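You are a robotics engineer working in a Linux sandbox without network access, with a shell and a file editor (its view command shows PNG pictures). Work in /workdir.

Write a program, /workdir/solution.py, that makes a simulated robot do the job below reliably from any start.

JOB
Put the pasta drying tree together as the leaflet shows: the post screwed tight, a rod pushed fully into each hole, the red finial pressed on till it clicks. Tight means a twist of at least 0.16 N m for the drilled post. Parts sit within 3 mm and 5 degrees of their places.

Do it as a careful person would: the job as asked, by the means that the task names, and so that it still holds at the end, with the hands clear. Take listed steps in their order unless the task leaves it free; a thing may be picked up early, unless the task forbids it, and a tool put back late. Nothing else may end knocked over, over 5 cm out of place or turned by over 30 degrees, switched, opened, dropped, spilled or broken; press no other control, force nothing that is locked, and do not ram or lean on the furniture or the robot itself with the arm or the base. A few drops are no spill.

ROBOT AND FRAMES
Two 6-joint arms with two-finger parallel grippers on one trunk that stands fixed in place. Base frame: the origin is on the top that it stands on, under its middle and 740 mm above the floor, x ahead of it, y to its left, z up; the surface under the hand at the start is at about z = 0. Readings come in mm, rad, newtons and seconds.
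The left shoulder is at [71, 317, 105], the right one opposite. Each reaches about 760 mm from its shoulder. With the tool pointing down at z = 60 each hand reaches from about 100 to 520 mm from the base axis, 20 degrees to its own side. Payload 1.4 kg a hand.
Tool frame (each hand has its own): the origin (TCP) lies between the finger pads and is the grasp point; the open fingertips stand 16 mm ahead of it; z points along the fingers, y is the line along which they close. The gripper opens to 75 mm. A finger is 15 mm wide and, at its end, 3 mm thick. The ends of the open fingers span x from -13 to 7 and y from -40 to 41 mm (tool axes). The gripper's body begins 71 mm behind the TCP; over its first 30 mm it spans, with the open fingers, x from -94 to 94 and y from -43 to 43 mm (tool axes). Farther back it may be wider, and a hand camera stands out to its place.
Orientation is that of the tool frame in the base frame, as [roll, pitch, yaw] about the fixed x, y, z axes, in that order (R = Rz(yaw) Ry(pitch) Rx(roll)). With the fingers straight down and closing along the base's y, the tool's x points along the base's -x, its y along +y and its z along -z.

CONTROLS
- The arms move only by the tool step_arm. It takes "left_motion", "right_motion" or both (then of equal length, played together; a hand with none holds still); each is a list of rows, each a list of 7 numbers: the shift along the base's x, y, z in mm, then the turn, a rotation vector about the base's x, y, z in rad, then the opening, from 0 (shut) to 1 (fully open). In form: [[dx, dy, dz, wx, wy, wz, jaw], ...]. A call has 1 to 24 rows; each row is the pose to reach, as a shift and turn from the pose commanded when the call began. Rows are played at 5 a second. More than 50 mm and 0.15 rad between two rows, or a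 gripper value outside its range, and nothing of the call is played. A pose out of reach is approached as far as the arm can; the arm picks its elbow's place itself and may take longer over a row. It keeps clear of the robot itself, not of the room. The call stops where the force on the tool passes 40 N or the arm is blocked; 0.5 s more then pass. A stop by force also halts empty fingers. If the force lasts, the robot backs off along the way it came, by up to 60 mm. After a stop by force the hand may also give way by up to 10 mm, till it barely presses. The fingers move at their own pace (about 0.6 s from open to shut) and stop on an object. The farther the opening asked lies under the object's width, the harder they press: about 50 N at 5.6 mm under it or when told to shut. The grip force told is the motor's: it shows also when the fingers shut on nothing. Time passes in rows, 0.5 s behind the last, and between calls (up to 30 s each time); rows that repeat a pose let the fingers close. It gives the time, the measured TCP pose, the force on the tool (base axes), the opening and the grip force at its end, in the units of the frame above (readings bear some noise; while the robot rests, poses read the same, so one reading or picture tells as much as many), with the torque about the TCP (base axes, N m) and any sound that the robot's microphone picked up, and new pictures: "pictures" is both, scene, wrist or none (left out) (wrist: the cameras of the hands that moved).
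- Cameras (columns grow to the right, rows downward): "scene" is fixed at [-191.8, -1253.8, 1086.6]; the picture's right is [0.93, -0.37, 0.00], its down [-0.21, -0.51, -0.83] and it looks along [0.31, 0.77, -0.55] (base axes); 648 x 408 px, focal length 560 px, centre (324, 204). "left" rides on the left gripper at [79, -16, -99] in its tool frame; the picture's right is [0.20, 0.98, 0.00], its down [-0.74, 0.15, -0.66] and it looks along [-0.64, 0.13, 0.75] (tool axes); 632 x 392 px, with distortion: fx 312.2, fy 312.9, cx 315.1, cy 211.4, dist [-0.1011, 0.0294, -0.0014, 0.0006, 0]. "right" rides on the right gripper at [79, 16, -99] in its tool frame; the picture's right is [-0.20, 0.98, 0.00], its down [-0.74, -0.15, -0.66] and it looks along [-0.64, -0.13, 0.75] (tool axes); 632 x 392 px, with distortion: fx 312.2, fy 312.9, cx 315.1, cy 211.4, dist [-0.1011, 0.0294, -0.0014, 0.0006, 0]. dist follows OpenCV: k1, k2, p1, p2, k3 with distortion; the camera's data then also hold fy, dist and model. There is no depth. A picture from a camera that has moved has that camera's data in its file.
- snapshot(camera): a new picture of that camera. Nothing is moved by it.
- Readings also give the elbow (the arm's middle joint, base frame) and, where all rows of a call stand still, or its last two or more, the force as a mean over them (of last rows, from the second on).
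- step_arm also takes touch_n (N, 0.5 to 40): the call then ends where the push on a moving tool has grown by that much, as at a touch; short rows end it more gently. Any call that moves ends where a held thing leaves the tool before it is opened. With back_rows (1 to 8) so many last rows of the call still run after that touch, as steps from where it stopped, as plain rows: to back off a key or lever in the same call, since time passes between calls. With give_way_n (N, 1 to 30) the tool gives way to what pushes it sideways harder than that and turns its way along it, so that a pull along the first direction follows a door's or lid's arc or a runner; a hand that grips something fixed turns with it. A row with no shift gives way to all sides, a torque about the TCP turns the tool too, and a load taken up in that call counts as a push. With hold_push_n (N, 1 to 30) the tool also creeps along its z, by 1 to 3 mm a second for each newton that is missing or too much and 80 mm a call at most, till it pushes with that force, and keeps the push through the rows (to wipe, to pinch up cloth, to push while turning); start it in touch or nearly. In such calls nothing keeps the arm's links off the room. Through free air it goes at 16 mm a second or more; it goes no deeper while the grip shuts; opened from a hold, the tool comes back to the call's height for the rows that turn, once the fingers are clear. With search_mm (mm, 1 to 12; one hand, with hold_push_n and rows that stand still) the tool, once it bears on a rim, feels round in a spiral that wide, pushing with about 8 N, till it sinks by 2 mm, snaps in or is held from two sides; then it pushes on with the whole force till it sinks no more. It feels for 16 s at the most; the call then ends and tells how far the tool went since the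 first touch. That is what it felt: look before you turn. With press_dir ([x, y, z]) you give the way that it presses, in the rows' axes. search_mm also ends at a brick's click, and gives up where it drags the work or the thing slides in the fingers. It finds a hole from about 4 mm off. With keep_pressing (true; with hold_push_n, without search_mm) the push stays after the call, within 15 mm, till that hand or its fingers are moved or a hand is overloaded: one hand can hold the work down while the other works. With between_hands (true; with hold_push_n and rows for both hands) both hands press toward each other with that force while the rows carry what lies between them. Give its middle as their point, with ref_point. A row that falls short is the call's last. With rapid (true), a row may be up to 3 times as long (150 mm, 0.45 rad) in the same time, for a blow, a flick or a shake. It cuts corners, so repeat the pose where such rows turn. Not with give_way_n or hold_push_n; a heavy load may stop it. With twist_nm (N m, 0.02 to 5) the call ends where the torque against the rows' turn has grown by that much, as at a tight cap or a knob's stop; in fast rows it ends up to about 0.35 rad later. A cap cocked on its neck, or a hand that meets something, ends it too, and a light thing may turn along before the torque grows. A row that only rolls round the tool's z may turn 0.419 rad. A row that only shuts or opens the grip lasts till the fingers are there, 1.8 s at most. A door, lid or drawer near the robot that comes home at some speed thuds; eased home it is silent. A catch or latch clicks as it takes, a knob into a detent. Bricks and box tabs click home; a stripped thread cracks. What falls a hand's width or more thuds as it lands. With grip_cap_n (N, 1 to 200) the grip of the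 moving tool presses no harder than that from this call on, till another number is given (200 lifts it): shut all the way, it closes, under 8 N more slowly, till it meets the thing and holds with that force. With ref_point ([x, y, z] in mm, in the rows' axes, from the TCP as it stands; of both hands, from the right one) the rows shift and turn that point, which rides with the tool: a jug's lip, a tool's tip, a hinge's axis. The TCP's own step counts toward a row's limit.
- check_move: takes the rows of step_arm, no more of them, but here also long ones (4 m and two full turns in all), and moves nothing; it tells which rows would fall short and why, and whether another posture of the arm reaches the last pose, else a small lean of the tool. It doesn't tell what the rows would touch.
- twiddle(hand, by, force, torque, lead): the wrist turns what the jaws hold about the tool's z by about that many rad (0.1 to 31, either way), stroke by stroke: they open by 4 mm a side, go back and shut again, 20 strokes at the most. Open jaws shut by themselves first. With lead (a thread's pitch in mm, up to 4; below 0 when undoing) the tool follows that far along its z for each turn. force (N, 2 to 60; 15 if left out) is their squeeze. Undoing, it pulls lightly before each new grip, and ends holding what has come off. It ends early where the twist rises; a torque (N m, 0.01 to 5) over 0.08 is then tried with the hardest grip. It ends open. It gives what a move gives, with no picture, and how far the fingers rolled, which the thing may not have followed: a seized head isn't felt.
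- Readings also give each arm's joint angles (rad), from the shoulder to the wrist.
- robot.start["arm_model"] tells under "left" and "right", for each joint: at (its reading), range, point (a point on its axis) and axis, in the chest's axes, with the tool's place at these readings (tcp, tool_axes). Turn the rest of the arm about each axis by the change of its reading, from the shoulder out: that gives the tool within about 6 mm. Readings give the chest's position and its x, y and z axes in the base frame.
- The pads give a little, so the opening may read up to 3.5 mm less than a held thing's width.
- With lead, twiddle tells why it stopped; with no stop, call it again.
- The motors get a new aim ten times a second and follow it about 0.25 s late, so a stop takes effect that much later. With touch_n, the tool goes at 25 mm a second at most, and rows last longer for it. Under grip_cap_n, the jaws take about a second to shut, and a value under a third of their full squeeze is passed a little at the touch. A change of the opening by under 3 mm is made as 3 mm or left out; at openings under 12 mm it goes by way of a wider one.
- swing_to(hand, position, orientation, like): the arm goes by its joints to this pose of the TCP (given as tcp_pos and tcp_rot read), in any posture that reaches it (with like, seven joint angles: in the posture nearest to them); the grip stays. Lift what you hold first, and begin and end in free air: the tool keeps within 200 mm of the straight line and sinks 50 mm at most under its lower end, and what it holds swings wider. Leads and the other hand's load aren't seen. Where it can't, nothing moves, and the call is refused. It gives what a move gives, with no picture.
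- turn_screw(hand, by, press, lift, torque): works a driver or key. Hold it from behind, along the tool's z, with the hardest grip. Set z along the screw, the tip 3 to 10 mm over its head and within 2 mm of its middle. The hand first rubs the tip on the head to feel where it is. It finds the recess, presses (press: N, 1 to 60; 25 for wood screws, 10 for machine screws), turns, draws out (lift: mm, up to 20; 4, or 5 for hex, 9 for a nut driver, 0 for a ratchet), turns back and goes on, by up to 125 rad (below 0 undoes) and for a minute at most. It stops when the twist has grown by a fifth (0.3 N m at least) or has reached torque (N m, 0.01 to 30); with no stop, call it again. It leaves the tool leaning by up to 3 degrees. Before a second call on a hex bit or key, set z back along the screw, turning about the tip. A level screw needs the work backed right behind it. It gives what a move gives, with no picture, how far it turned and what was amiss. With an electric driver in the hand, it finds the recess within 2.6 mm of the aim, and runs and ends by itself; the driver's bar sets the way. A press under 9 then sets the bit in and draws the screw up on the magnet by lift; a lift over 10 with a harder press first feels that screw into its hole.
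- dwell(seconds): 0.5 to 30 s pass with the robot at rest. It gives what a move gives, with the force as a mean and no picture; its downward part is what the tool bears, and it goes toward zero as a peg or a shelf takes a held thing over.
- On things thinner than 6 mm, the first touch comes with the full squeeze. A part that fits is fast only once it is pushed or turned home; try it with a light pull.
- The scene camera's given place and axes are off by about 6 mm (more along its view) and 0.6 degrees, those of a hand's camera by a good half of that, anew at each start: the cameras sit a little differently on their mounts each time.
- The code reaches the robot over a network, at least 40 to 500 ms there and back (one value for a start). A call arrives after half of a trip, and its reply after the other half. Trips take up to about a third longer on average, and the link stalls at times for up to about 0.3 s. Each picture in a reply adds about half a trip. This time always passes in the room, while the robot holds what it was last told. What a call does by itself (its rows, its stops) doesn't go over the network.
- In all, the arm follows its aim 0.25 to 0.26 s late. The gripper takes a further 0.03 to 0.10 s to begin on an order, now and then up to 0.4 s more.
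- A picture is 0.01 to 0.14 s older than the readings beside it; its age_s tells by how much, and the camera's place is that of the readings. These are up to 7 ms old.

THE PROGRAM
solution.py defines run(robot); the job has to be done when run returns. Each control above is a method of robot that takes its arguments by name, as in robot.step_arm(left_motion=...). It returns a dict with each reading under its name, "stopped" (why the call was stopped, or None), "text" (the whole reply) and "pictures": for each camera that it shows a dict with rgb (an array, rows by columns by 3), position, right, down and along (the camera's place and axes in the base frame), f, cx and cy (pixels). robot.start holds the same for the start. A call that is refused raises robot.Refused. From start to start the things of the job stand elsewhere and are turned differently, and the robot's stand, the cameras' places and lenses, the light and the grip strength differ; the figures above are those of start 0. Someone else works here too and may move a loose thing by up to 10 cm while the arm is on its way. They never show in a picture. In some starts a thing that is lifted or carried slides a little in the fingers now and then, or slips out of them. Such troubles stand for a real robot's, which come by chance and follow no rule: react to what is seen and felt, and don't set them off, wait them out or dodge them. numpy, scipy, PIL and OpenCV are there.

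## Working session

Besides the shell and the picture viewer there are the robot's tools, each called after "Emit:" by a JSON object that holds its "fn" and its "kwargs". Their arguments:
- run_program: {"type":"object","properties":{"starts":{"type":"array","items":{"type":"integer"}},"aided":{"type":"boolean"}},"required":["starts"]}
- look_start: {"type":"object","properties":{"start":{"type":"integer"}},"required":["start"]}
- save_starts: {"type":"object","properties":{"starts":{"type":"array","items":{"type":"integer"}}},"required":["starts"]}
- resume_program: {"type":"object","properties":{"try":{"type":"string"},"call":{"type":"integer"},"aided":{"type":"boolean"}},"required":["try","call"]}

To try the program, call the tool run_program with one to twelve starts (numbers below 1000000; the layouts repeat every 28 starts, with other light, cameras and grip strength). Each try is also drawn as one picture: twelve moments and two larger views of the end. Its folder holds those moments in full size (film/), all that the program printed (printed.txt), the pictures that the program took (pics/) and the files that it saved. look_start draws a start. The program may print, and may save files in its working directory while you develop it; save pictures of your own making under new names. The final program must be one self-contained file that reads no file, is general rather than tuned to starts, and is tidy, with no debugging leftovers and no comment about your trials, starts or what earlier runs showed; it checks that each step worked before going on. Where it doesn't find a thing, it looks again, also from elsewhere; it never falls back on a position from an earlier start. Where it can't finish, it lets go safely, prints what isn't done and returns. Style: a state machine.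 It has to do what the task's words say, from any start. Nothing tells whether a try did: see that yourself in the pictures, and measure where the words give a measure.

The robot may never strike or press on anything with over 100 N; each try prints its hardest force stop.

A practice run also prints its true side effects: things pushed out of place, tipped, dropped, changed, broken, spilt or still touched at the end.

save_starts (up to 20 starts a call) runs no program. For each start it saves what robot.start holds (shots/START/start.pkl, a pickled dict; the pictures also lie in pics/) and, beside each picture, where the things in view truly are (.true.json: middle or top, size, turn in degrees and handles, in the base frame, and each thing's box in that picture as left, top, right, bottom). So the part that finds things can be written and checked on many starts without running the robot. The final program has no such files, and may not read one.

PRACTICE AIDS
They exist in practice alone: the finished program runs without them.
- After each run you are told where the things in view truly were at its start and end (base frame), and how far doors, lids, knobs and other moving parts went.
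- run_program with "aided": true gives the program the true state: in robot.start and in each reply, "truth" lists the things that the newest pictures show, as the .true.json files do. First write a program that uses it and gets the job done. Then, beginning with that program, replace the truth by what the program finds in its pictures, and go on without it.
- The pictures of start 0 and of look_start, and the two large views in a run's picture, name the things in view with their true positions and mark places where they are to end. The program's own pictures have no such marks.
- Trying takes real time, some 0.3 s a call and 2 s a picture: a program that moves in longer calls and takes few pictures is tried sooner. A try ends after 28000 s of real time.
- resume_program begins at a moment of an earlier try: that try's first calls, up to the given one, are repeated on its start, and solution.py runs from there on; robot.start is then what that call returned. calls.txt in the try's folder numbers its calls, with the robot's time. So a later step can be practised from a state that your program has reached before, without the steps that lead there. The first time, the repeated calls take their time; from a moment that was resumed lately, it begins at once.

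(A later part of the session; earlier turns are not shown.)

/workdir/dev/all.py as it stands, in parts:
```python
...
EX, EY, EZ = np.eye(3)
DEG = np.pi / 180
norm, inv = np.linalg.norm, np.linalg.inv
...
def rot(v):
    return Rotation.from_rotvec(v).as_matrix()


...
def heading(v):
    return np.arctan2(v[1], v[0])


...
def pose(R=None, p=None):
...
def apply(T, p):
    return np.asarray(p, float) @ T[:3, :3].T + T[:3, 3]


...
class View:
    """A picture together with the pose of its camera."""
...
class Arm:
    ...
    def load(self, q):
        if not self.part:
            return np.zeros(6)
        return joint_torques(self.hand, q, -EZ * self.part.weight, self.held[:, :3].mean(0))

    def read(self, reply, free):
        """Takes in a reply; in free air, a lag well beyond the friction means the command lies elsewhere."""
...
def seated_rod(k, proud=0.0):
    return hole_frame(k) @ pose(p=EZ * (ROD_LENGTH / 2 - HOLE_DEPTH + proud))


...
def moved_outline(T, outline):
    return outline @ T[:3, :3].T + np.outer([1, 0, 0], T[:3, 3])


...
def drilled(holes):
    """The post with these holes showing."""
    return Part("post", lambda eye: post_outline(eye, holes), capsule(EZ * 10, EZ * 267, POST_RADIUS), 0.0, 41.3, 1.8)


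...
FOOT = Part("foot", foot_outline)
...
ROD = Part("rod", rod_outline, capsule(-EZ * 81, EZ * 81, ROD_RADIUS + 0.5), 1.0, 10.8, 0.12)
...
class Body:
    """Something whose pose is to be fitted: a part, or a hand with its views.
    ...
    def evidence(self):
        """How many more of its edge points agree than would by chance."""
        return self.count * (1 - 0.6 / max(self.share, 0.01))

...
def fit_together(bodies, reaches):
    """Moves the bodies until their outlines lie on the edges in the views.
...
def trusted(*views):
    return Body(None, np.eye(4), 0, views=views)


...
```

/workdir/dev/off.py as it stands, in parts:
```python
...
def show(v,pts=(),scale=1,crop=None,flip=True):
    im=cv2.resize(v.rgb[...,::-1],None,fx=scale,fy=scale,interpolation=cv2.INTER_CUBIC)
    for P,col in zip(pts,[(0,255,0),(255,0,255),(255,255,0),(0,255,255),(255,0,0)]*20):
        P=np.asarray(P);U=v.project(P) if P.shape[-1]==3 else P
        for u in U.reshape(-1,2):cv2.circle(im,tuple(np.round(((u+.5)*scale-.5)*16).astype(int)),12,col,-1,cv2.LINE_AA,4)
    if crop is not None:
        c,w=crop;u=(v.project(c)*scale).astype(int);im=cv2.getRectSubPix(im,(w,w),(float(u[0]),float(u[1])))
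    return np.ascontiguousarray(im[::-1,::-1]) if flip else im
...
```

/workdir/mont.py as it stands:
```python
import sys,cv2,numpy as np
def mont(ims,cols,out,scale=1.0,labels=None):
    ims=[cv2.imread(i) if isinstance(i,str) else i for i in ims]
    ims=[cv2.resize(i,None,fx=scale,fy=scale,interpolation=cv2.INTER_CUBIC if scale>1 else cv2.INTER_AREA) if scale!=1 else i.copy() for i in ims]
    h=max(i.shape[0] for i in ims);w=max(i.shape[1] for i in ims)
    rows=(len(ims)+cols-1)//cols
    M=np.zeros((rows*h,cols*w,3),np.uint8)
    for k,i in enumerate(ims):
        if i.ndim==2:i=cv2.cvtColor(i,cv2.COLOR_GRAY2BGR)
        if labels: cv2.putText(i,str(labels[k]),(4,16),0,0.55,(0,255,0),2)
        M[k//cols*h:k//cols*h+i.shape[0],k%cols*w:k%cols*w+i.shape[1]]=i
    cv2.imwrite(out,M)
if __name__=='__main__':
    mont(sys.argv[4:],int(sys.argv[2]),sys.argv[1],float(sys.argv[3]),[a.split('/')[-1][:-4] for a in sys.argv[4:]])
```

View /tmp/a.png

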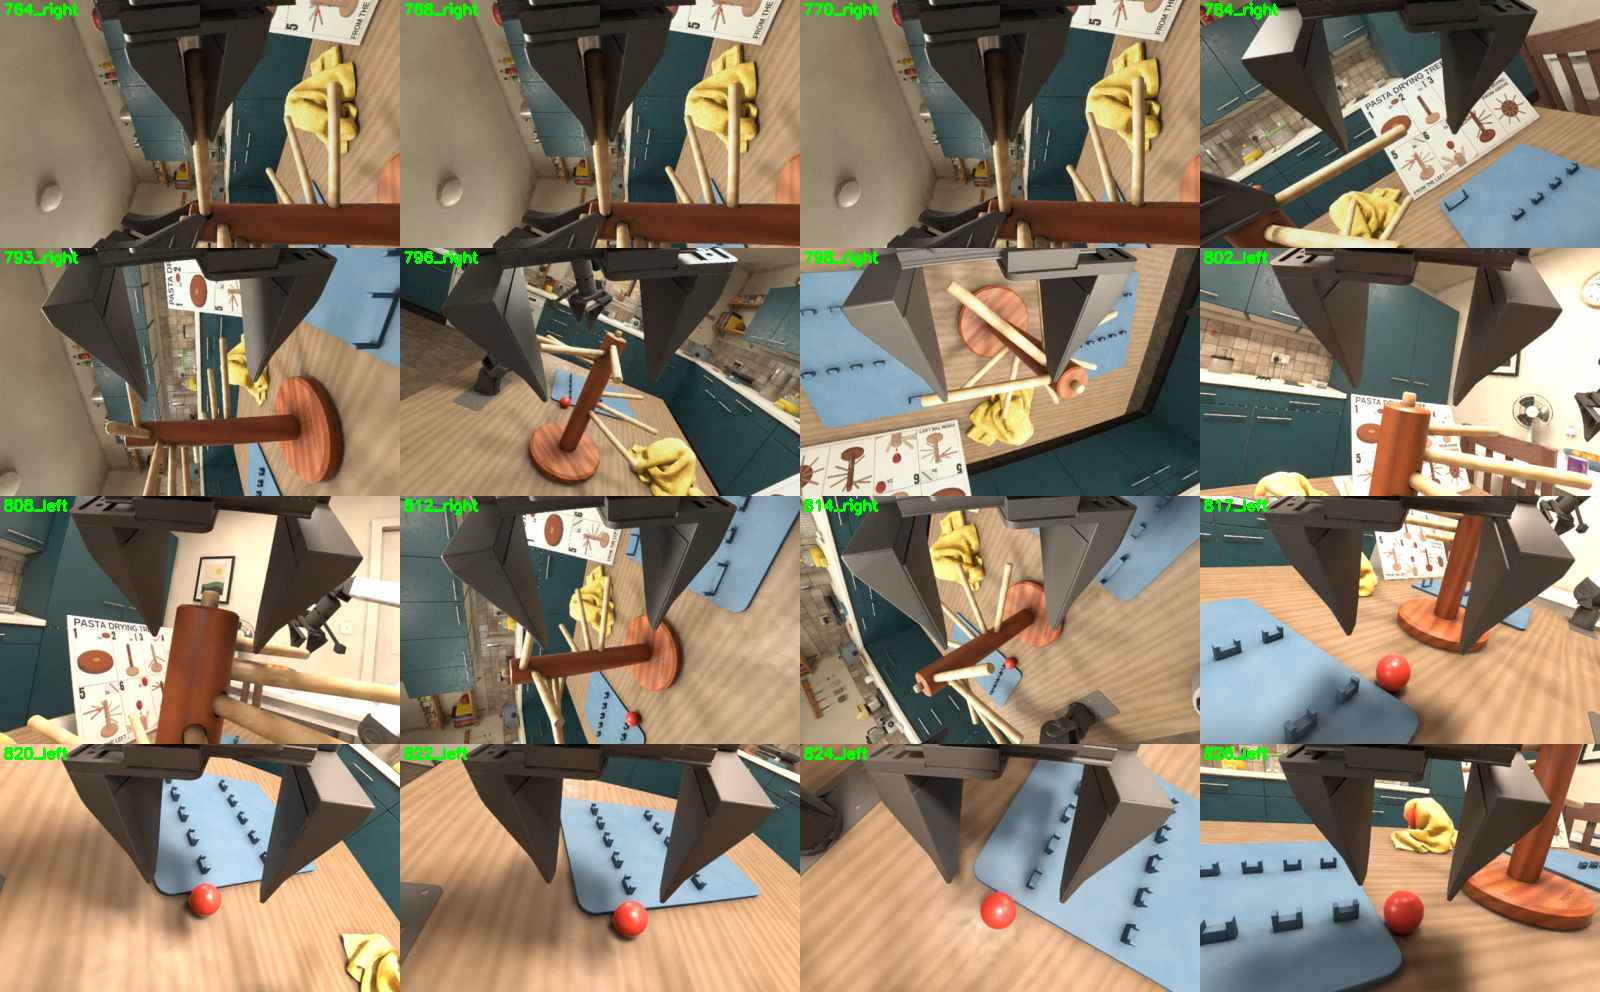

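```bash
cd /workdir && cat runs/048_start135/pics/802_left.json; echo; for r in runs/044* runs/045* runs/046*; do echo == $r; grep -h -E "  push |TROUBLE" $r/out.txt | cut -c1-170; done 2>/dev/null | head -120
```

```text
{"position": [193.7, 287.2, 310.7], "right": [0.6395, 0.7569, -0.1349], "down": [-0.0011, 0.1764, 0.9843], "along": [0.7688, -0.6294, 0.1137], "f": 312.2, "cx": 315.1, "cy": 211.4, "fy": 312.9, "dist": [-0.1011, 0.0294, -0.0014, 0.0006, 0], "model": "radial", "age_s": 0.043}
== runs/044_start12
  TROUBLE 117 a move ended early (out of reach) [('screw_post', 2275), ('g', 2818), ('stroke', 2016), ('follow', 668), ('play', 653)]
  TROUBLE 120 a move ended early (out of reach) [('recover', 2710), ('free_hands', 2694), ('withdraw', 1699), ('follow', 668), ('play', 653)]
  TROUBLE 123 a move ended early (out of reach) [('recover', 2710), ('free_hands', 2694), ('withdraw', 1699), ('follow', 668), ('play', 653)]
  TROUBLE 128 a move ended early (out of reach) [('recover', 2712), ('shake_down', 714), ('play', 653)]
  TROUBLE 131 a move ended early (out of reach) [('recover', 2712), ('shake_down', 714), ('play', 653)]
  TROUBLE 134 a move ended early (out of reach) [('recover', 2712), ('shake_down', 714), ('play', 653)]
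  TROUBLE 137 a move ended early (out of reach) [('recover', 2712), ('shake_down', 714), ('play', 653)]
  TROUBLE 140 a move ended early (out of reach) [('recover', 2712), ('shake_down', 714), ('play', 653)]
  TROUBLE 143 a move ended early (out of reach) [('recover', 2712), ('shake_down', 714), ('play', 653)]
  TROUBLE 146 a move ended early (out of reach) [('recover', 2712), ('shake_down', 714), ('play', 653)]
== runs/044_start44
  push 8:14 8:19 11:30 11=33 14=33 17=33 H [-5.7  5.5  0.4]
  push 8:5 11:5 14:8 17:16 17:22 20=24 23=28 26=34 29=35 32=35 H [-1.   1.4  1.2]
  push 8:3 11:9 14:16 17:24 17=26 20=29 23=31 26=31 29=31 H [-0.7  1.7  0.9]
  push 8:4 11:11 11:18 11:24 14=27 17=31 20=32 23=31 H [-2.1  4.   0.7]
  push 8:4 11:9 14:17 14:22 17=24 20=28 23=31 26=32 29=32 H [-1.4  4.6  1.9]
  push 8:4 11:6 14:10 17:16 20:22 23=24 26=25 29:32(6) 32=32(7) 35=32(7) H [-0.2  4.3  0.6]
  push 8:4 11:5 14:8 17:15 20:21 23=23 26=26 29=27 32=29 35=32 38=33(5) 38=34 H [1.  3.8 1. ]
  push 8:6 11:8 14:12 17:16 20:22 23=23 26=26 29=29 32=32 35=33 38=33 H [-2.9  3.7  2.8]
  push 8:4 11:6 14:10 17:16 20:24 20=28 23=30 26=33 29=34(4) 32=34(5) H [-4.5  3.6  2.2]
== runs/044_start50
  push 8:5 11:10 14:17 14:24 17=27 20=31 23=31 26=31 H [ 1.  -0.4  0.2]
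  push 8:8 11:14 14:23 14=28 17=32 20=32 23=32 H [-2.6  2.9  0.6]
  push 8:6 11:12 14:19 17:29 17=32 20=31 23=31 H [-2.7  2.6  0.4]
  TROUBLE 406 the rod stands out []
  push 8=27 11:28 14=28 17:28 20=29 23=28 26=28 29=28 H [ 1.2 -2.1  0.2]
  push 8:7 11:14 14:22 14=28 17=33 20=33 23=34 H [-0.6 -0.   0. ]
  push 8:5 11:10 14:19 14:27 14=31 17=32 20=32 23=32 H [-3.1  2.4  0.3]
  push 8:4 11:5 14:11 17:18 17:24 20=28 23=32 26=32 29=33 H [-8.   5.4  2.7]
  push 8:5 11:5 14:6 17:8 20:14 23:23 23=25 26=27 29=29 32=33 35=33 38=33 H [-5.2  5.   1.8]
  push 8:6 11:7 14:12 17:20 17=22 20=24 23=28 26=33 29=33 32=34 35=34 38=34 H [-6.5  4.   2.7]
  push 8:4 11:9 14:15 17:23 17=26 20=29 23=32 26=32 29=33 32=33 35=33 H [-1.2  1.5  1.2]
== runs/045_start12
  push 8:7 11:12 14:17 17:25 17=26 20:31 23=31 26=31 H [-1.5 -0.3 -0.2]
  push 8:4 11:5 14:9 17:15 20:24 20=26 23=29 26=31 29=31 32=31(4) H [-1.7  0.1  0.4]
  push 8:4 11:6 14:10 17:17 20:24 20=26 23=29 26=31 29=31(4) 32=31(5) H [-0.5  0.7  0.9]
  push 8:5 11:10 14:17 14:26 14=28 17=32 20=33 23=32 H [-1.2 -0.9 -0.6]
  push 8:4 11:8 14:13 17:21 17=22 20=23 23:31 23=31 26=31 29=31 H [-1.8 -1.9 -0.2]
  push 8:4 11:6 14:12 17:20(6) 17=21 20=23 23=30 26=30 29=30 H [ -8.7 -10.4   2.4]
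  push 8:5 11:10 14:17 17:23 20=24 23=25 26:33(4) 26=33 29=33 32=33 H [-0.8 -1.3  1.3]
  push 8:6 11:12 14:20 14=22 17=26 20=31 23=31 26=31 H [-1.9 -1.3  1.6]
  TROUBLE 717 the next hole is out of reach [('hold_post', 2369)]
  TROUBLE 725 the next hole is out of reach [('hold_post', 2369)]
  TROUBLE 733 the next hole is out of reach [('hold_post', 2369)]
  TROUBLE 740 the next hole is out of reach [('hold_post', 2369)]
  TROUBLE 763 no rod is within reach []
  TROUBLE 791 the right hand missed the post [('turn_tree', 2310), ('shift_tree', 2026), ('g', 2830), ('stroke', 2013), ('grip_post', 1971), ('g', 2830), ('close_on', 167
  TROUBLE 850 the rod isn't seen in the left hand [('pass_rod', 2362), ('pass_over', 2342), ('hand_over', 1785)]
  TROUBLE 865 the rod isn't seen in the left hand [('pass_rod', 2362), ('pass_over', 2342), ('hand_over', 1785)]
  TROUBLE 880 the rod isn't seen in the left hand [('pass_rod', 2362), ('pass_over', 2342), ('hand_over', 1785)]
  TROUBLE 899 the right hand missed the rod [('pass_rod', 2362), ('pass_over', 2342), ('hand_over', 1787), ('g', 2830), ('close_on', 1672)]
== runs/045_start14
  push 8:5 11:10 14:17 14:24 17=27 20=32 23=33 26=33 H [ 0.7 -1.5  1. ]
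  push 8:4 11:5 14:11 17:19 17:28 17=31 20=31 23=32 H [-2.1 -3.9  0.9]
  push 8:3 11:7 14:14 14:22 14=23 17:31 17=31 20=31 23=31 H [-0.4 -2.8  1. ]
  push 8:4 11:4 14:8 17:16 17:24 17=25 20=28 23=32 26=32(4) 29=32(5) H [ 0.6 -2.7  1. ]
  push 8:3 11:8 14:15 14:22 17=24 20=30 23=30 26=30 H [ 0.1 -1.9  1. ]
  push 8:5 11:11 14:20 14=23 17=29 20=31 23=31 26=31(4) H [-0.2 -4.4  1. ]
  push 8:4 11:9 14:18 14:26 14=28 17=30 20=32 23=32 26=31(5) H [ 0.1 -2.8  1.6]
  TROUBLE 607 the left hand missed the rod [('fetch_rod', 2335), ('pick', 1728), ('g', 2830), ('close_on', 1672)]
  push 8:3 11:8 14:14 17:22 17=24 20=26 23=30 26=30(5) 29=30(5) H [ 3.4 -0.8  0.8]
  TROUBLE 693 the rod isn't where it was [('fetch_rod', 2335), ('pick', 1727)]
  TROUBLE 709 the rod isn't where it was [('fetch_rod', 2335), ('pick', 1727)]
  push 8:4 11:8 14:14 17:22 17=24 20=28 23=31 26=32 29=32(5) H [ 2.2  1.7 -0.3]
== runs/045_start8
  push 8:10 11:19 11=24 14=31 14=32 17=32 20=32 H [ 0.2  0.4 -0.1]
  push 8:6[1.3] 11:11 14:18 14:26 14=28 17=31 20=33 23=33 26=33 H [-4.   5.1  0.6]
  push 8:4 11:6 14:10 17:16 20:25 20=28 23=32 26=33 29=33 H [-0.1  1.4  0.4]
  push 8:4 11:5 14:6 17:12(4) 20:19(5) 20=20(6) 23:30(6) 23=34(7) 26=34(7) 29=34(8) H [-0.3  2.4  0.6]
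  push 8:6 11:6 14:10 17:16 20:24 20=28 23=30 26=34 29=34 32=34 H [-3.5  4.6  1.3]
  push 8:5 11:9 14:15 17:24 17=28 20=31 23=32 26=33 29=33 H [-4.8  5.   1.9]
  push 8:4 11:5 14:9 17:14 20:24(4) 20=26 23=29 26=33 29=33 32=33 H [-8.1  5.9  1.6]
  TROUBLE 642 the rod stands out []
  push 8=23 11:22 14=22 17:22 20=23 23:23 26=23 29:24 32=23 35:24 38=24 38:25 38=25 38:26 38=26 38:28 38=28 38=29 H [-0.8 -1.4  1.5]
  TROUBLE 691 the left hand missed the rod [('fetch_rod', 2335), ('pick', 1728), ('g', 2830), ('close_on', 1672)]
  push 8:4 11:7 14:11 17:19 17:25 20=28 23=31 26=32 29=33(6) H [-2.9  3.9  2.4]
  TROUBLE 778 the left hand missed the rod [('fetch_rod', 2335), ('pick', 1728), ('g', 2830), ('close_on', 1672)]
  TROUBLE 827 the left hand missed the rod [('fetch_rod', 2335), ('pick', 1728), ('g', 2830), ('close_on', 1672)]
  TROUBLE 858 no rod is within reach []
  TROUBLE 899 the left hand missed the rod [('fetch_rod', 2335), ('pick', 1728), ('g', 2830), ('close_on', 1672)]
  TROUBLE 986 the left hand missed the rod [('fetch_rod', 2335), ('pick', 1728), ('g', 2830), ('close_on', 1672)]
  TROUBLE 1017 no rod is within reach []
  TROUBLE 1096 the right hand missed the rod [('pass_rod', 2362), ('pass_over', 2342), ('hand_over', 1787), ('g', 2830), ('close_on', 1672)]
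  TROUBLE 1114 the right hand missed the rod [('pass_rod', 2362), ('pass_over', 2342), ('hand_over', 1787), ('g', 2830), ('close_on', 1672)]
  push 8:12(5)[0.3] 8:17[-1.0] 11:26(6)[1.2] 11=30(5)[1.7] 14=36(7) 17=47(10) H [-15.4  12.6   2. ]
  TROUBLE 1169 the rod has fallen from its hole [('check_rod', 2516)]
  push 8:4 11:5 14:11 17:20 17=23 20=26 23=31 26=32 29=34(7) 32=33(5) 35=34(6) H [-3.4  3.5  3.3]
  TROUBLE 1267 the finial isn't where it was [('fetch_finial', 2556)]
  TROUBLE 1301 the finial is out of reach [('fetch_finial', 2573)]
  TROUBLE 1327 the finial isn't where it was [('fetch_finial', 2556)]
  TROUBLE 1346 the right arm can't reach [('fetch_finial', 2553), ('look_at', 1638), ('go', 1610)]
  TROUBLE 1370 the finial isn't where it was [('fetch_finial', 2556)]
  TROUBLE 1386 the right arm can't reach [('fetch_finial', 2553), ('look_at', 1638), ('go', 1610)]
== runs/046_start13
  push 8:9[1.4] 11:16 11:25 11=27 14=32 17=32 20=32 H [0.2 0.7 0.3]
  push 8:5 11:11 14:18 14:27 14=29 17=32 20=31 23=32 H [-0.3  1.1  0.4]
  push 8:5 11:11 14:18 14:25 17=28(4) 20=32(5) 23=32(5) 26=32(6) H [ 1.1 -0.   0. ]
  push 8:5 11:7 14:13 17:20 17=23 20=26 23=32 26=33 29=33(5) 32=35(5) 35=39(6) H [1.1 0.1 0.2]
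  push 8:7 11:13 14:22 14=26 17=32 20=32 23=32 H [-0.5  1.3  0.3]
  push 8:6 11:10 14:18 14:25 14=28 17=29 20=33 23=33 26=33 H [-1.5  3.5  1.3]
  push 8:4 11:6 14:11 17:18 20:27 20=30 23=32 26=33(4) 29=32(4) H [-2.5  2.4  1.8]
  push 8:8 11:14 14:21 14=24 17=29 20=33 23=32 26=32 H [-1.   2.   1.7]
  push 8:4 11:4 14:10 17:18 17:25 17=25 20:32 20=32 23=32 26=33(4) H [0.8 0.5 1.2]
  TROUBLE 801 a move ended early (out of reach) [('pass_finial', 2631), ('pass_over', 2380), ('hand_over', 1796), ('go', 1637), ('follow', 669), ('play', 654)]
== runs/046_start5
  push 8:6 11:11 14:18 14:25 14=27 17=27 20=28 H [ 0.3 -0.7 -0.1]
  TROUBLE 268 the rod stands out []
  push 8=27 11=27 14=29 17=32 20=33 23=33 H [ 0.6 -0.1 -0.6]
  push 8:5 11:7 14:11 17:18 17:26 17=26 20:33 23=34 26=34 H [ 0.2 -0.6 -0.4]
  push 8:4 11:5 14:10 17:16 20:25 20=27 23=31 26=33 29=34 32=34 H [ 0.1 -0.3 -0.1]
  push 8:5 11:6 14:9 17:16 20:25 20=27 23=31 26=34 29=35 32=35 H [-1.2 -1.5 -0.9]
  push 8:5 11:7 14:13 17:23 17=25 20=30 23=33 26=33 29=33 H [-0.6 -1.2 -0.3]
  TROUBLE 500 the rod stands out []
  push 8=28 11=28 14=28 17=28 20=29 23=29 26=29 29=29 32=29 35=30 H [ 1.1  0.8 -0.9]
  push 8:4 11:10 14:18 14:26 14=28 17=31 20=32 23=33 H [ 0.3 -1.1  0. ]
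  push 8:4 11:5 14:9 17:16 17:23 20=24 23=29 26=33(4) 29=34(4) 32=35(5) 35=37(5) 38=41(6) H [ 0.  -0.9 -0.5]
  push 8:5 11:5 14:8 17:15 20:25 20=26 23=29 26=33 29=34 32=34 H [ 1.  1. -1.]
  push 8:5 11:9 14:16 14:24 14=25 17:32(5) 17=33(4) 20=33(5) 23=33(6) H [ 1.4  1.1 -1. ]
== runs/046_start6
```

```bash
cd /workdir && sed -n 1,330p src/e_vision.py
```

```text
# ----------------------------------------------------------------- the parts
# Each part has its own axes, with z along it. The origin is the middle of the foot's top face,
# the post's threaded end, the middle of a rod and the middle of the finial's ball.

FOOT_RADIUS, FOOT_HEIGHT, FOOT_BEVEL, WASHER_RADIUS, STUD_LENGTH = 85.0, 24.0, 5.0, 17.0, 16.0
POST_RADIUS, POST_LENGTH, POST_BEVEL, PEG_LENGTH = 21.0, 275.0, 2.0, 12.0
HOLES, HOLE_RADIUS, HOLE_DEPTH, FIRST_HOLE, HOLE_RISE, HOLE_STEP = 9, 6.9, 32.0, 112.0, 18.0, 40 * DEG
ROD_RADIUS, ROD_LENGTH = 6.0, 170.0
FLIP = pose(rot(EY * np.pi))
BALL_RADIUS, BALL_TOP, COLLAR_RADIUS, COLLAR_END, BORE_RADIUS = 17.8, 16.5, 12.0, 18.5, 7.0


def hole_mouth(k):
    return POST_RADIUS * level(k * HOLE_STEP) + EZ * (FIRST_HOLE + k * HOLE_RISE)


def hole_axis(k):
    return level(k * HOLE_STEP)


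def hole_frame(k):
    """Axes at a hole's mouth: x across, y up the post and z out of the hole."""
    return pose(np.column_stack([np.cross(EZ, hole_axis(k)), EZ, hole_axis(k)]), hole_mouth(k))


def seated_rod(k, proud=0.0):
    return hole_frame(k) @ pose(p=EZ * (ROD_LENGTH / 2 - HOLE_DEPTH + proud))


def rod_ends(T):
    return apply(T, [-EZ * ROD_LENGTH / 2, EZ * ROD_LENGTH / 2])


# An outline is an array (n, 3, 3) of points, each with its tangent and its direction out of the material.

def ring(count):
    a = (np.arange(count) + 0.5) * 2 * np.pi / count
    return np.c_[np.cos(a), np.sin(a), np.zeros(count)]


def side_outline(eye, radius, z0, z1, count):
    swing = np.arccos(min(1.0, radius / max(norm(eye[:2]), 1e-6)))
    sides = [level(heading(eye) + s * swing) for s in (-1, 1)]
    return np.array([[radius * out + z * EZ, EZ, out] for out in sides for z in np.linspace(z0, z1, count)])


def rim_outline(eye, radius, z, up, count):
    out = ring(count)
    points = radius * out + z * EZ
    on_edge = (((eye - points) * out).sum(1) > 0) != ((eye[2] - z) * up > 0)
    return np.stack([points, np.cross(EZ, out), out + up * EZ], 1)[on_edge]


def bevel_outline(eye, radius, z, bevel, count):
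    out = ring(count)
    upper, lower = (radius - bevel) * out + z * EZ, radius * out + (z - bevel) * EZ
    slope_seen = ((eye - lower) * (out + EZ)).sum(1) > 0
    edges = [(upper, slope_seen != (eye[2] > z)), (lower, slope_seen != (((eye - lower) * out).sum(1) > 0))]
    return np.vstack([np.stack([points, np.cross(EZ, out), out + EZ], 1)[on_edge] for points, on_edge in edges])


def moved_outline(T, outline):
    return outline @ T[:3, :3].T + np.outer([1, 0, 0], T[:3, 3])


def rod_outline(eye):
    return side_outline(eye, ROD_RADIUS, 4 - ROD_LENGTH / 2, ROD_LENGTH / 2 - 4, 28)


def foot_outline(eye):
    out = ring(32)
    washer = np.stack([WASHER_RADIUS * out, np.cross(EZ, out), -out], 1)[out @ unit(eye * [1, 1, 0]) > -0.9]
    return np.vstack([washer, bevel_outline(eye, FOOT_RADIUS, 0, FOOT_BEVEL, 60),
                      rim_outline(eye, FOOT_RADIUS, -FOOT_HEIGHT - 0.5, -1, 60)])


def hole_outline(eye, k):
    out = level(k * HOLE_STEP)
    across, circle = np.cross(EZ, out), ring(16)
    aside = HOLE_RADIUS * circle[:, :1]
    radial = np.sqrt(POST_RADIUS ** 2 - aside ** 2)
    points = radial * out + aside * across + (hole_mouth(k)[2] + HOLE_RADIUS * circle[:, 1:2]) * EZ
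    facing = (unit(eye - points) * points * [1, 1, 0]).sum(1) > 0.4 * POST_RADIUS
    return np.stack([points, np.roll(points, 1, 0) - np.roll(points, -1, 0), hole_mouth(k) - points], 1)[facing]


def post_outline(eye, holes):
    return np.vstack([side_outline(eye, POST_RADIUS, 5, POST_LENGTH - 5, 40), rim_outline(eye, POST_RADIUS - 0.4, 0.4, -1, 24),
                      bevel_outline(eye, POST_RADIUS, POST_LENGTH, POST_BEVEL, 24)] + [hole_outline(eye, k) for k in holes])


class Part:
    """A kind of part: its outline, a capsule that fills it, and how it feels in the hand."""

    def __init__(self, name, outline, solid=None, bright=0.0, width=0.0, weight=0.0):
        self.name, self.outline, self.solid, self.bright = name, outline, solid, bright
        self.width, self.weight = width, weight

    def capsules(self, T):
        return [] if self.solid is None else [moved_capsule(T, self.solid)]

    def centred(self, grip):
        """Its pose in tool axes once the pads have shut on it, turned about itself to share the tool's y."""
        z = unit(grip[:3, 2] * [1, self is FINIAL, 1])
        y = unit(across(EY, z))
        return pose(np.column_stack([np.cross(y, z), y, z]), grip[:3, 3] * [1, 0, 1])


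def drilled(holes):
    """The post with these holes showing."""
    return Part("post", lambda eye: post_outline(eye, holes), capsule(EZ * 10, EZ * 267, POST_RADIUS), 0.0, 41.3, 1.8)


def ball_outline(eye):
    distance = max(norm(eye), BALL_RADIUS + 1)
    out = ring(36) @ frame_along(eye).T
    points = BALL_RADIUS * (out * np.sqrt(1 - (BALL_RADIUS / distance) ** 2) + unit(eye) * BALL_RADIUS / distance)
    return np.stack([points, np.cross(eye, out), out], 1)


def beside_ball(eye, points):
    """How far outside the ball's outline points appear."""
    return norm(np.cross(unit(points - eye), eye), axis=-1) - BALL_RADIUS


def finial_outline(eye):
    ball, out = ball_outline(eye), ring(24)
    collar = rim_outline(eye, COLLAR_RADIUS, -COLLAR_END, -1, 48)
    bore = np.stack([BORE_RADIUS * out - COLLAR_END * EZ, np.cross(EZ, out), -out], 1)
    return np.vstack([ball[abs(ball[:, 0, 2] - 3) < 12], collar[beside_ball(eye, collar[:, 0]) > 0.4],
                      bore[unit(eye - bore[:, 0])[:, 2] < -0.3]])


FOOT = Part("foot", foot_outline)
POST, BARE_POST = drilled(()), drilled(range(HOLES))
POST_SIDES = Part("post", lambda eye: side_outline(eye, POST_RADIUS, 20, POST_LENGTH - 20, 40), POST.solid)
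ROD = Part("rod", rod_outline, capsule(-EZ * 81, EZ * 81, ROD_RADIUS + 0.5), 1.0, 10.8, 0.12)
ROD_SIDES = Part("rod", lambda eye: side_outline(eye, ROD_RADIUS, -60, 60, 16), ROD.solid, 1.0)
BALL = Part("finial", ball_outline)
FINIAL = Part("finial", finial_outline, capsule(np.zeros(3), -3 * EZ, BALL_RADIUS), 0.0, 34.5, 0.2)


# ---------------------------------------------------- fitting parts to edges

CLEAR_EDGE = 0.5


def tint(colour):
    """Log ratios of green to red and blue to green, which shading changes little."""
    return np.diff(np.log(colour + 8), axis=-1)


def common_shift(score, steps, normal, span):
    """The offsets that one shift of the whole outline gives, where the most edges lie under it."""
    wide = ndimage.uniform_filter1d(ndimage.maximum_filter1d(np.minimum(score, 0.3), 3 + 2 * int(span / 8), 1), 3, 1)
    axis = np.arange(-np.floor(span), span + 0.01)
    shifts = np.stack(np.meshgrid(axis, axis), -1).reshape(-1, 2)
    shifts = shifts[norm(shifts, axis=1) <= span]
    offsets = shifts @ normal.T
    index = np.clip(np.round(2 * (offsets - steps[0])).astype(int), 0, len(steps) - 1)
    total = wide[np.arange(len(normal)), index].sum(1) * (1 - 0.15 * (shifts ** 2).sum(1) / span ** 2)
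    return offsets[total.argmax()]


def edge_offsets(view, outline, reach, bright, screens):
    """Looks across an outline for the true edge.

    Returns the points seen, their normals in the picture, the offsets in pixels and how distinct each edge is."""
    points = outline[:, 0]
    uv = view.project(points)
    normal = unit(view.project(points + 0.1 * unit(outline[:, 1])) - uv)[:, ::-1] * [1, -1]
    normal *= np.sign(((view.project(points + 0.1 * unit(outline[:, 2])) - uv) * normal).sum(1))[:, None]
    seen = view.sees(uv) & view.sees(uv + 3 * normal) & view.sees(uv - 3 * normal) & ~hidden(view.eye, points, screens)
    points, uv, normal = points[seen], uv[seen], normal[seen]
    if len(points) < 6:
        return points[:0], normal[:0], np.zeros(0), np.zeros(0)
    scale = view.f[0] / np.maximum((points - view.eye) @ view.camera[:3, 2], 30)
    span = np.clip(reach * scale, 1.5, 36)[:, None]
    steps = np.arange(-np.ceil(span.max()) - 3, np.ceil(span.max()) + 3.1, 0.5)
    line = uv[:, None] + steps[:, None] * normal[:, None]
    profile = sum(view.sample(line + s * (normal[:, None, ::-1] * [1, -1])) for s in (-1, 0, 1)) / 3
    inside = np.median(tint(view.sample(uv - normal * np.maximum(2.5, 4 * scale)[:, None])), 0)
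    alike = np.exp(-((tint(profile) - inside) ** 2).sum(-1) / (2 * (0.1 + 0.2 * abs(inside[0])) ** 2))
    light = np.log(profile[..., :2].sum(-1) + 30)
    inner, outer = slice(0, -10), slice(10, None)
    jump = norm(profile[:, 3:-7] - profile[:, 7:-3], axis=-1) / np.sqrt(profile.mean((1, 2))[:, None] + 20) / 10
    fitting = 0.1 + 0.1 * alike[:, inner] + np.maximum(alike[:, inner] - alike[:, outer], 0)
    fitting += bright * np.clip(light[:, inner] - light[:, outer], 0, 0.5) * (0.5 + 0.5 * alike[:, inner])
    steps, row = steps[5:-5], np.arange(len(points))
    sharp = np.maximum(jump - 0.7 * ndimage.median_filter(jump, (1, 21), mode="nearest"), 0) if len(steps) > 21 else jump
    score = np.sqrt(sharp) * fitting * view.sees(line[:, outer]) * view.sees(line[:, inner])
    centre = 0.0
    if np.median(span) > 5:
        centre, span = common_shift(score, steps, normal, np.median(span))[:, None], 1.5 + span / 4
    score = score * np.exp(-0.5 * ((steps - centre) / span) ** 2) * (abs(steps - centre) <= span)
    best = score.argmax(1)
    distinct = np.clip(score[row, best] / 0.15, 0, 1)
    near = np.clip(best[:, None] + np.arange(-2, 3), 1, len(steps) - 2)
    best = near[row, jump[row[:, None], near].argmax(1)]
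    a, b, c = (jump[row, best + i] for i in (-1, 0, 1))
    return points, normal, steps[best] + 0.5 * np.clip((c - a) / np.maximum(2 * (2 * b - a - c), 1e-6), -1, 1), distinct


def end_offsets(view, T, reach, screens):
    """Follows a rod towards its upper end, up to the first clear edge across it. Returns what edge_offsets does."""
    eye, axis = apply(inv(T), view.eye) - EZ * ROD_LENGTH / 2, T[:3, 2]
    out = np.array([level(heading(eye) + a) for a in np.linspace(-0.7, 0.7, 9)])
    arcs = apply(T, (ROD_RADIUS - 0.3) * np.array([out, -out[::-1] if eye[2] > 0 else out]) + (ROD_LENGTH / 2 - 0.3) * EZ)
    arcs = arcs[:, view.sees(view.project(arcs[1])) & ~hidden(view.eye, arcs[1] - 3 * axis, screens)]
    points, uv = arcs[1], view.project(arcs)
    if len(points) < 5 or norm(unit(eye)[:2]) < 0.25:
        return points[:0], uv[0, :0], np.zeros(0), np.zeros(0)
    normal = unit(view.project(arcs + axis) - uv)
    span = max(3.0, reach * view.f[0] / max((points[0] - view.eye) @ view.camera[:3, 2], 30))
    steps = np.arange(-np.ceil(span) - 8, span + 4, 0.5)
    lines = uv[:, :, None] + steps[:, None] * normal[:, :, None]
    shown = ndimage.minimum_filter1d(view.sees(lines), 9, 2)
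    slope = ndimage.gaussian_filter(np.sqrt(view.sample(lines) + 5), (0, 0.7, 1.8, 0), order=(0, 0, 1, 0), mode="nearest")
    near, far = (np.sqrt(norm(slope, axis=-1)) * shown).sum(1) / np.maximum(shown.sum(1), 5)
    clear = np.minimum([near, far], 0.8 * CLEAR_EDGE + 0.2 * np.array([near, far]))
    score = [0.3, 0.7] @ clear - 0.9 * np.r_[np.full(7, np.inf), np.maximum.accumulate(clear[0])[:-7]] - 0.06 * (steps / span) ** 2
    score[(far < ndimage.maximum_filter1d(far, 9)) | (abs(steps) > span)] = -1
    best = score[1:-1].argmax() + 1
    a, b, c = far[best - 1:best + 2]
    offset = steps[best] + 0.5 * np.clip((c - a) / max(2 * (2 * b - a - c), 1e-6), -1, 1)
    return points, normal[1], np.full(len(points), offset), np.full(len(points), np.clip(score[best] / 0.1, 0, 2))


def rod_swing(view, tool, tip):
    """How a rod that is held lengthwise has plainly turned between the pads: its tip is the first edge along it."""
    pitches = np.arange(-0.42, 0.3, 0.004)
    spots = np.array([apply(tool @ pose(rot(EY * pitch)), tip + 5 * EX + np.outer(range(-2, 3), EY)) for pitch in pitches])
    colour = np.log(view.sample(view.project(spots)).mean(1) + 25)
    slope, near = norm(ndimage.gaussian_filter1d(colour, 1.5, 0, 1, mode="nearest"), axis=1), abs(pitches) < 0.08
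    edges = (slope > np.where(near, 0.055, 0.12)) & (pitches + np.arctan2(tip[0], tip[2]) > -0.3)
    return pose(rot(EY * (pitches * edges * ~near)[edges.argmax()]))


class Body:
    """Something whose pose is to be fitted: a part, or a hand with its views.

    spread is how far off T may be, or how far it may have slipped on its carrier: shifts and turns about
    a point, in its own axes. A pinched rod's sides lie where the holding hand's camera expects them.
    After the fit, share and count tell how many of its edge points agree."""

    def __init__(self, part, T, spread, about=(0, 0, 0), views=(), carrier=None, pinched=False):
        self.part, self.T, self.about, self.pinched = part, T, np.asarray(about, float), pinched
        self.spread = np.maximum(np.broadcast_to(spread, 6), 1e-5)
        self.views = [copy.copy(view) for view in views]
        self.moved_by = [self] + (carrier.moved_by if carrier else [])
        self.share, self.count = 0.0, 0

    def plain(self, share=0.6, count=20):
        return self.share > share and self.count >= count

    def evidence(self):
        """How many more of its edge points agree than would by chance."""
        return self.count * (1 - 0.6 / max(self.share, 0.01))

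    def move(self, M):
        self.T = M @ self.T
        for view in self.views:
            view.place(M @ view.camera)

    def motion(self, points):
        """How points that ride on it move with each of its six freedoms: an array (n, 6, 3)."""
        axes = np.broadcast_to(self.T[:3, :3].T, (len(points), 3, 3))
        return np.concatenate([axes, np.cross(axes, (points - apply(self.T, self.about))[:, None])], 1)


def relative_motion(bodies, part, base, points):
    return np.concatenate([((b in part.moved_by) - (b in base.moved_by)) * b.motion(points) for b in bodies], 1)


def edge_equations(bodies, reach, end_reach):
    """For each edge point: offset, weight, scale, noise, body, outline and how the offset follows each freedom."""
    found = []
    for (i, body), base in itertools.product(enumerate(bodies), bodies):
        for view in base.views if body.part else ():
            screens = view.screens + [c for b in bodies if b.part and b is not body for c in b.part.capsules(b.T)]
            outline = moved_outline(body.T, body.part.outline(apply(inv(body.T), view.eye)))
            pinched = body.pinched and norm(view.eye - apply(body.T, body.about)) < 150
            pieces = [edge_offsets(view, outline, min(reach, 1.5) if pinched else reach, body.part.bright * (not pinched), screens)]
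            if body.part is ROD and end_reach:
                pieces += [end_offsets(view.unmasked() if pinched else view, T, end_reach, screens) for T in (body.T, body.T @ FLIP)]
            for points, normal, offset, distinct in (piece for piece in pieces if len(piece[0])):
                slope = ((view.project(points[:, None] + 0.05 * np.eye(3)) - view.project(points)[:, None]) *
                         normal[:, None]).sum(-1) / 0.05
                rows = np.einsum("nij,nj->ni", relative_motion(bodies, body, base, points), slope)
                scale = norm(slope, axis=1)
                found.append(np.c_[offset, distinct, scale, np.hypot(0.6, view.doubt * scale),
                                   np.tile([i, len(found)], (len(rows), 1)), rows])
    return found


def fit_together(bodies, reaches):
    """Moves the bodies until their outlines lie on the edges in the views.

    Blur and shading swell or shrink an outline a little, so each has that freedom too."""
    spread = np.concatenate([b.spread for b in bodies])
    x = np.zeros(len(spread))
    for reach in reaches:
        found = edge_equations(bodies, reach, min(reaches[0], 2.5 * reach) * (reach < reaches[0]))
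        if not found:
            break
        table, swell = np.vstack(found), np.zeros(len(found))
        offset, weight, scale, noise, owner, outline = table[:, :6].T
        J = np.c_[table[:, 6:], outline[:, None] == np.arange(len(found))]
        prior, dx = np.diag(np.r_[spread, swell + 0.6] ** -2), np.zeros(J.shape[1])
        for wide in (reach, reach / 2, reach / 4, reach / 8, 0, 0):
            miss = (offset - J @ dx) / np.hypot(noise, wide * scale)
            w = weight / noise ** 2 / (1 + (miss / 1.5) ** 2) ** 2 / 4
            dx = np.linalg.solve(J.T @ (w[:, None] * J) + prior, J.T @ (w * offset) - prior @ np.r_[x, swell])
        x += dx[:len(x)]
        moves = {b: b.T @ shifted(turned(np.eye(4), rot(d[3:]), b.about), d[:3]) @ inv(b.T)
                 for b, d in zip(bodies, dx[:len(x)].reshape(-1, 6))}
        for i, body in enumerate(bodies):
            agree = ((abs(miss) < 2) & (weight > 0.3))[owner == i]
            body.count, body.share = int(agree.sum()), agree.sum() / max(len(agree), 1)
            for mover in body.moved_by:
                body.move(moves[mover])


def fit_widely(bodies, reaches, shifts):
    """Fits from one shifted start after another till the first body agrees well; the best fit stays."""
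    starts, root, results = [body.T for body in bodies], bodies[0].moved_by[-1], []
    for shift in [np.zeros(3), *shifts]:
        for body, T in zip(bodies, starts):
```

```bash
cd /workdir && sed -n 330,400p src/e_vision.py; grep -n "class View" -A48 src/a_geom.py; cat dev/off.py | head -60
```

```text
        for body, T in zip(bodies, starts):
            body.move(shifted(T, shift * (root in body.moved_by)) @ inv(body.T))
        fit_together(bodies, reaches)
        results.append([(body.T, body.share, body.count) for body in bodies])
        if bodies[0].plain(0.88):
            break
    for body, (T, share, count) in zip(bodies, max(results, key=lambda result: sum(s * c for _, s, c in result))):
        body.move(T @ inv(body.T))
        body.share, body.count = share, count


def trusted(*views):
    return Body(None, np.eye(4), 0, views=views)


def loose(view):
    """A view as a body, free to move as far as two readings of an arm's pose can disagree."""
    body = Body(None, view.camera, [2.5, 2.5, 2.5, 0.01, 0.01, 0.01], views=[view])
    body.views[0].doubt = 0.15
    return body


def fit(views, part, T, spread, reaches=(6, 4, 2, 1.5), about=(0, 0, 0)):
    body = Body(part, T, spread, about)
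    fit_together([body, trusted(*views)], reaches)
    return body


# ------------------------------------------------- finding parts on the table

def ramp(x, a, b):
    return np.clip((x - a) / (b - a), 0, 1)


def stained(colour):
    """How much a colour looks like the orange wood of the foot and the post."""
    t = tint(colour)
    return ramp(t[..., 0], -0.33, -0.45) * ramp(t[..., 1] - 0.15 * t[..., 0], 0.0, -0.08)


def red(colour):
    t = tint(colour)
    return ramp(t[..., 0], -0.45, -0.7) * ramp(t[..., 1] - 0.7 * t[..., 0], 0.14, 0.26)


def vote(views, points, measure, least=1.0):
    """The mean of a measure of colour over the views that see each point."""
    total, count = np.zeros(points.shape[:-1]), np.zeros(points.shape[:-1])
    for view in views:
        uv = view.project(points)
        seen = view.sees(uv)
        total += seen * measure(view.sample(uv))
        count += seen
    return total / np.maximum(count, least)


def table_grid(step, z, middle=(420, 0), half=(400, 860)):
    x, y = np.meshgrid(*(m + np.arange(-h, h + 0.1, step) for m, h in zip(middle, half)), indexing="ij")
    return np.stack([x, y, np.full(x.shape, float(z))], -1)


def disc(radius):
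    a = np.arange(-int(radius), int(radius) + 1)
    mask = (np.hypot(a, a[:, None]) <= radius).astype(float)
    return mask / mask.sum()


def peaks(score, size, floor, most):
    found = np.argwhere((score == ndimage.maximum_filter(score, size)) & (score > floor))
    return [tuple(i) for i in sorted(found, key=lambda i: -score[tuple(i)])[:most]]

import sys,glob,pickle,time,os
sys.path.insert(0,'/workdir')
exec(compile(''.join(open(f).read() for f in sorted(glob.glob('/workdir/src/[a-z]_*.py'))),'/workdir/dev/all.py','exec'))
open('/workdir/dev/all.py','w').write(''.join(open(f).read() for f in sorted(glob.glob('/workdir/src/[a-z]_*.py'))))
from mont import mont
np.set_printoptions(precision=1,suppress=True,linewidth=170)
def load_log(run,rgb=True):
    L=pickle.load(open(f'/workdir/runs/{run}/log.pkl','rb'))
    for c in('left','right','scene') if rgb else ():
        P=[r['pictures'][c] for _,_,r in L if c in r['pictures']];F=sorted(glob.glob(f'/workdir/runs/{run}/pics/*_{c}.png'),key=lambda f:int(os.path.basename(f).split('_')[0]))
        if len(P)!=len(F):print('pics mismatch',c,len(P),len(F))
        for p,f in zip(P[::-1],F[::-1]):p['rgb']=cv2.imread(f)[...,::-1]
    return L
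class Replay:
    Refused=RuntimeError
    def __init__(s,L):s.L=L;s.i=0;s.start=L[0][2]
    def __getattr__(s,k):
        def f(**a):
            s.i+=1;assert s.L[s.i][0]==k,(s.i,k,s.L[s.i][0]);return s.L[s.i][2]
        return f
def truth(L,upto=None):
    T={}
    for _,_,r in L[:upto]:
        for t in r.get('truth',[]):T[(t['name'],tuple(t.get('centre',[0])))]=t
    return list(T.values())
def show(v,pts=(),scale=1,crop=None,flip=True):
    im=cv2.resize(v.rgb[...,::-1],None,fx=scale,fy=scale,interpolation=cv2.INTER_CUBIC)
    for P,col in zip(pts,[(0,255,0),(255,0,255),(255,255,0),(0,255,255),(255,0,0)]*20):
        P=np.asarray(P);U=v.project(P) if P.shape[-1]==3 else P
        for u in U.reshape(-1,2):cv2.circle(im,tuple(np.round(((u+.5)*scale-.5)*16).astype(int)),12,col,-1,cv2.LINE_AA,4)
    if crop is not None:
        c,w=crop;u=(v.project(c)*scale).astype(int);im=cv2.getRectSubPix(im,(w,w),(float(u[0]),float(u[1])))
    return np.ascontiguousarray(im[::-1,::-1]) if flip else im
def surveyed(run):
    f=f'/workdir/dev/cache_{run}.pkl';L=load_log(run)
    rig=Rig(Replay(L));shots=survey(rig);views=[s[3] for s in shots]
    if not os.path.exists(f):
        D=calibrate({h:a.model for h,a in rig.arms.items()},shots)[1];pickle.dump(([v.camera for v in views],D),open(f,'wb'))
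    C,D=pickle.load(open(f,'rb'))
    for v,c in zip(views,C):v.place(c)
    return L,views,D
def align(A,B):
    A,B=np.array(A),np.array(B);R=Rotation.align_vectors(B-B.mean(0),A-A.mean(0))[0].as_matrix();return pose(R,B.mean(0)-R@A.mean(0))
exec(open('/workdir/dev/rec.py').read())
def kept(run,name):return thaw(open(glob.glob(f'/workdir/runs/{run}/*{name}.frz')[0],'rb').read())
def trace(run,h,a,b,cmd=None):
    L=load_log(run,False);C=pose_read(h,L[0][2]) if cmd is None else cmd
    for i,(n,A,r) in enumerate(L[:b+1]):
        if n!='step_arm':continue
        if h+'_motion' in A:m=np.array(A[h+'_motion'][-1]);C=pose(rot(m[3:6])@C[:3,:3],C[:3,3]+m[:3])
        if i>=a:
            q=joints_read(h,r);tau=jacobian(h,q).T@np.r_[np.array(r[h+'_force'])/1000,r[h+'_ft_torque']]
            print(i,len(A.get(h+'_motion',[])),'q',(q*1000).round().astype(int),'lag',((ik(h,C)-q)*1000).round().astype(int),'tau/K',(-tau/STIFFNESS*1000).round().astype(int),r[h+'_grip_width'],extra(r))
def refine_dims(sets,outline,names,about=(0,0,0),bright=0.,spread=[2,2,2,.01,.01,.02],rounds=4):
    G=globals();items=[[v,T] for V,T in sets for v in V]
    for it in range(rounds):
        H=np.diag([1/(0.1 if 'STEP' in n or 'TILT' in n else 3.)**2 for n in names]);g=np.zeros(len(names));res=[]
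        for v,T0 in items:
            v.doubt=0;f=fit([v],outline,T0,spread,(3,1.5,1),bright,about);T=f.T
            if f.count<20:continue
```

```bash
cd /workdir && grep -n "class View" -A45 src/*.py | cut -d- -f3- | head -60
cat > dev/t89.py <<'E'
"""droop of each rod in plain pictures of a final run: t89.py RUN x y pic..."""
exec(open('/workdir/dev/off.py').read())
import json
def view_of(run,name):
    d=json.load(open(f'/workdir/runs/{run}/pics/{name}.json'));d['rgb']=cv2.imread(f'/workdir/runs/{run}/pics/{name}.png')[...,::-1]
    C=pose(np.column_stack([d['right'],d['down'],d['along']]),d['position']);C[:3,:3]=Rotation.from_matrix(C[:3,:3]).as_matrix()
    return View(d,C)
run=sys.argv[1];x,y,yaw=map(float,sys.argv[2:5]);ims=[]
rng=np.random.default_rng(0)
for name in sys.argv[5:]:
    v=view_of(run,name);best=None
    for i in range(60):
        P=pose(rot(EZ*(yaw-90+rng.uniform(-8,8))*DEG)@rot(rng.normal(0,.02,3)),np.array([x,y,24])+rng.normal(0,12,3))
        post=Body(drilled(()),P,[15,15,15,.05,.05,.15],EZ*200)
        rods=[Body(ROD,P@seated_rod(k),[.3,.3,.7,.03 if k==8 else .002,.03,0],-EZ*60,carrier=post) for k in range(9)]
        B=[post,Body(FOOT,P,[.3,.3,.3,0,0,0],carrier=post)]+rods
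        fit_together(B+[trusted(v)],(20,12,6,3,2,1.5,1))
        s=sum(b.evidence() for b in B)
        if best is None or s>best[0]:best=s,B
    s,B=best
    print(name,round(s),'post',B[0].T[:3,3],heading(B[0].T[:3,0])/DEG+90,[(k,b.count,round(np.arcsin(b.T[:3,2]@B[0].T[:3,2])/DEG,1)) for k,b in enumerate(B[2:]) if b.count>10])
    ims.append(show(v,[moved_outline(b.T,b.part.outline(apply(inv(b.T),v.eye)))[:,0] for b in B],1.25))
ims+=[0*ims[0]]*(len(ims)%2);cv2.imwrite('/tmp/a.png',np.vstack([np.hstack(ims[i:i+2]) for i in range(0,len(ims),2)]))
E
export OMP_NUM_THREADS=1; timeout 250 python3 dev/t89.py 048_start135 325 176 50 802_left 793_right
```

```text
src/b_model.py:65:class View:
    """A picture together with the pose of its camera."""

    def __init__(self, picture, camera):
        self.rgb = np.ascontiguousarray(picture["rgb"])
        self.colour = self.rgb.astype(np.float32)
        self.dist = np.array(picture.get("dist", np.zeros(5)), float)
        scale = 1.003 if "dist" in picture else 1.0
        self.f = np.array([picture["f"], picture.get("fy", picture["f"])]) * scale
        self.centre = np.array([picture["cx"], picture["cy"]]) - 0.5
        self.clear = np.ones(self.rgb.shape[:2], np.uint8)
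        self.screens, self.doubt = [], 0.5
        self.place(camera)

    def place(self, camera):
        self.camera, self.eye = camera, camera[:3, 3]

    def project(self, points):
        """Pixels of points; those out of the field of view land far outside the picture."""
        p = (np.asarray(points, float) - self.eye) @ self.camera[:3, :3]
        z = np.maximum(p[..., 2], 1.0)
        x, y = p[..., 0] / z, p[..., 1] / z
        r2 = np.minimum(x * x + y * y, 2.5)
        k1, k2, p1, p2 = self.dist[:4]
        radial, near = 1 + k1 * r2 + k2 * r2 * r2, r2 < 2.5
        u = x * radial + near * (2 * p1 * x * y + p2 * (r2 + 2 * x * x))
        v = y * radial + near * (p1 * (r2 + 2 * y * y) + 2 * p2 * x * y)
        return np.clip(np.stack([u, v], -1) * self.f + self.centre, -8000, 8000)

    def flat(self, uv):
        K = np.array([[self.f[0], 0, self.centre[0]], [0, self.f[1], self.centre[1]], [0, 0, 1]])
        uv = np.asarray(uv, float)
        return cv2.undistortPoints(uv.reshape(-1, 1, 2), K, self.dist).reshape(uv.shape)

    def rays(self, uv):
        xy = self.flat(uv)
        return unit(np.concatenate([xy, np.ones_like(xy[..., :1])], -1) @ self.camera[:3, :3].T)

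    def on_plane(self, uv, z):
        d = self.rays(uv)
        return self.eye + d * (z - self.eye[2]) / np.minimum(d[..., 2:], -1e-3)

    def sample(self, uv, image=None):
        image = self.colour if image is None else image
        flat = np.asarray(uv, np.float32).reshape(-1, 2)
        grid = np.zeros((-(-len(flat) // 1000) * 1000 + 1000, 2), np.float32)
802_left 31 post [321.5 182.9  13.5] 55.1758716178035 [(7, 37, np.float64(-0.0)), (8, 40, np.float64(-0.3))]
793_right 150 post [326.3 183.   58. ] 38.70353733844405 [(0, 54, np.float64(-0.0)), (1, 53, np.float64(-0.0)), (2, 14, np.float64(-0.0)), (3, 41, np.float64(-0.0)), (4, 30, np.float64(0.0)), (5, 18, np.float64(0.0)), (6, 30, np.float64(0.0)), (7, 53, np.float64(-0.1)), (8, 26, np.float64(-6.1))]
```

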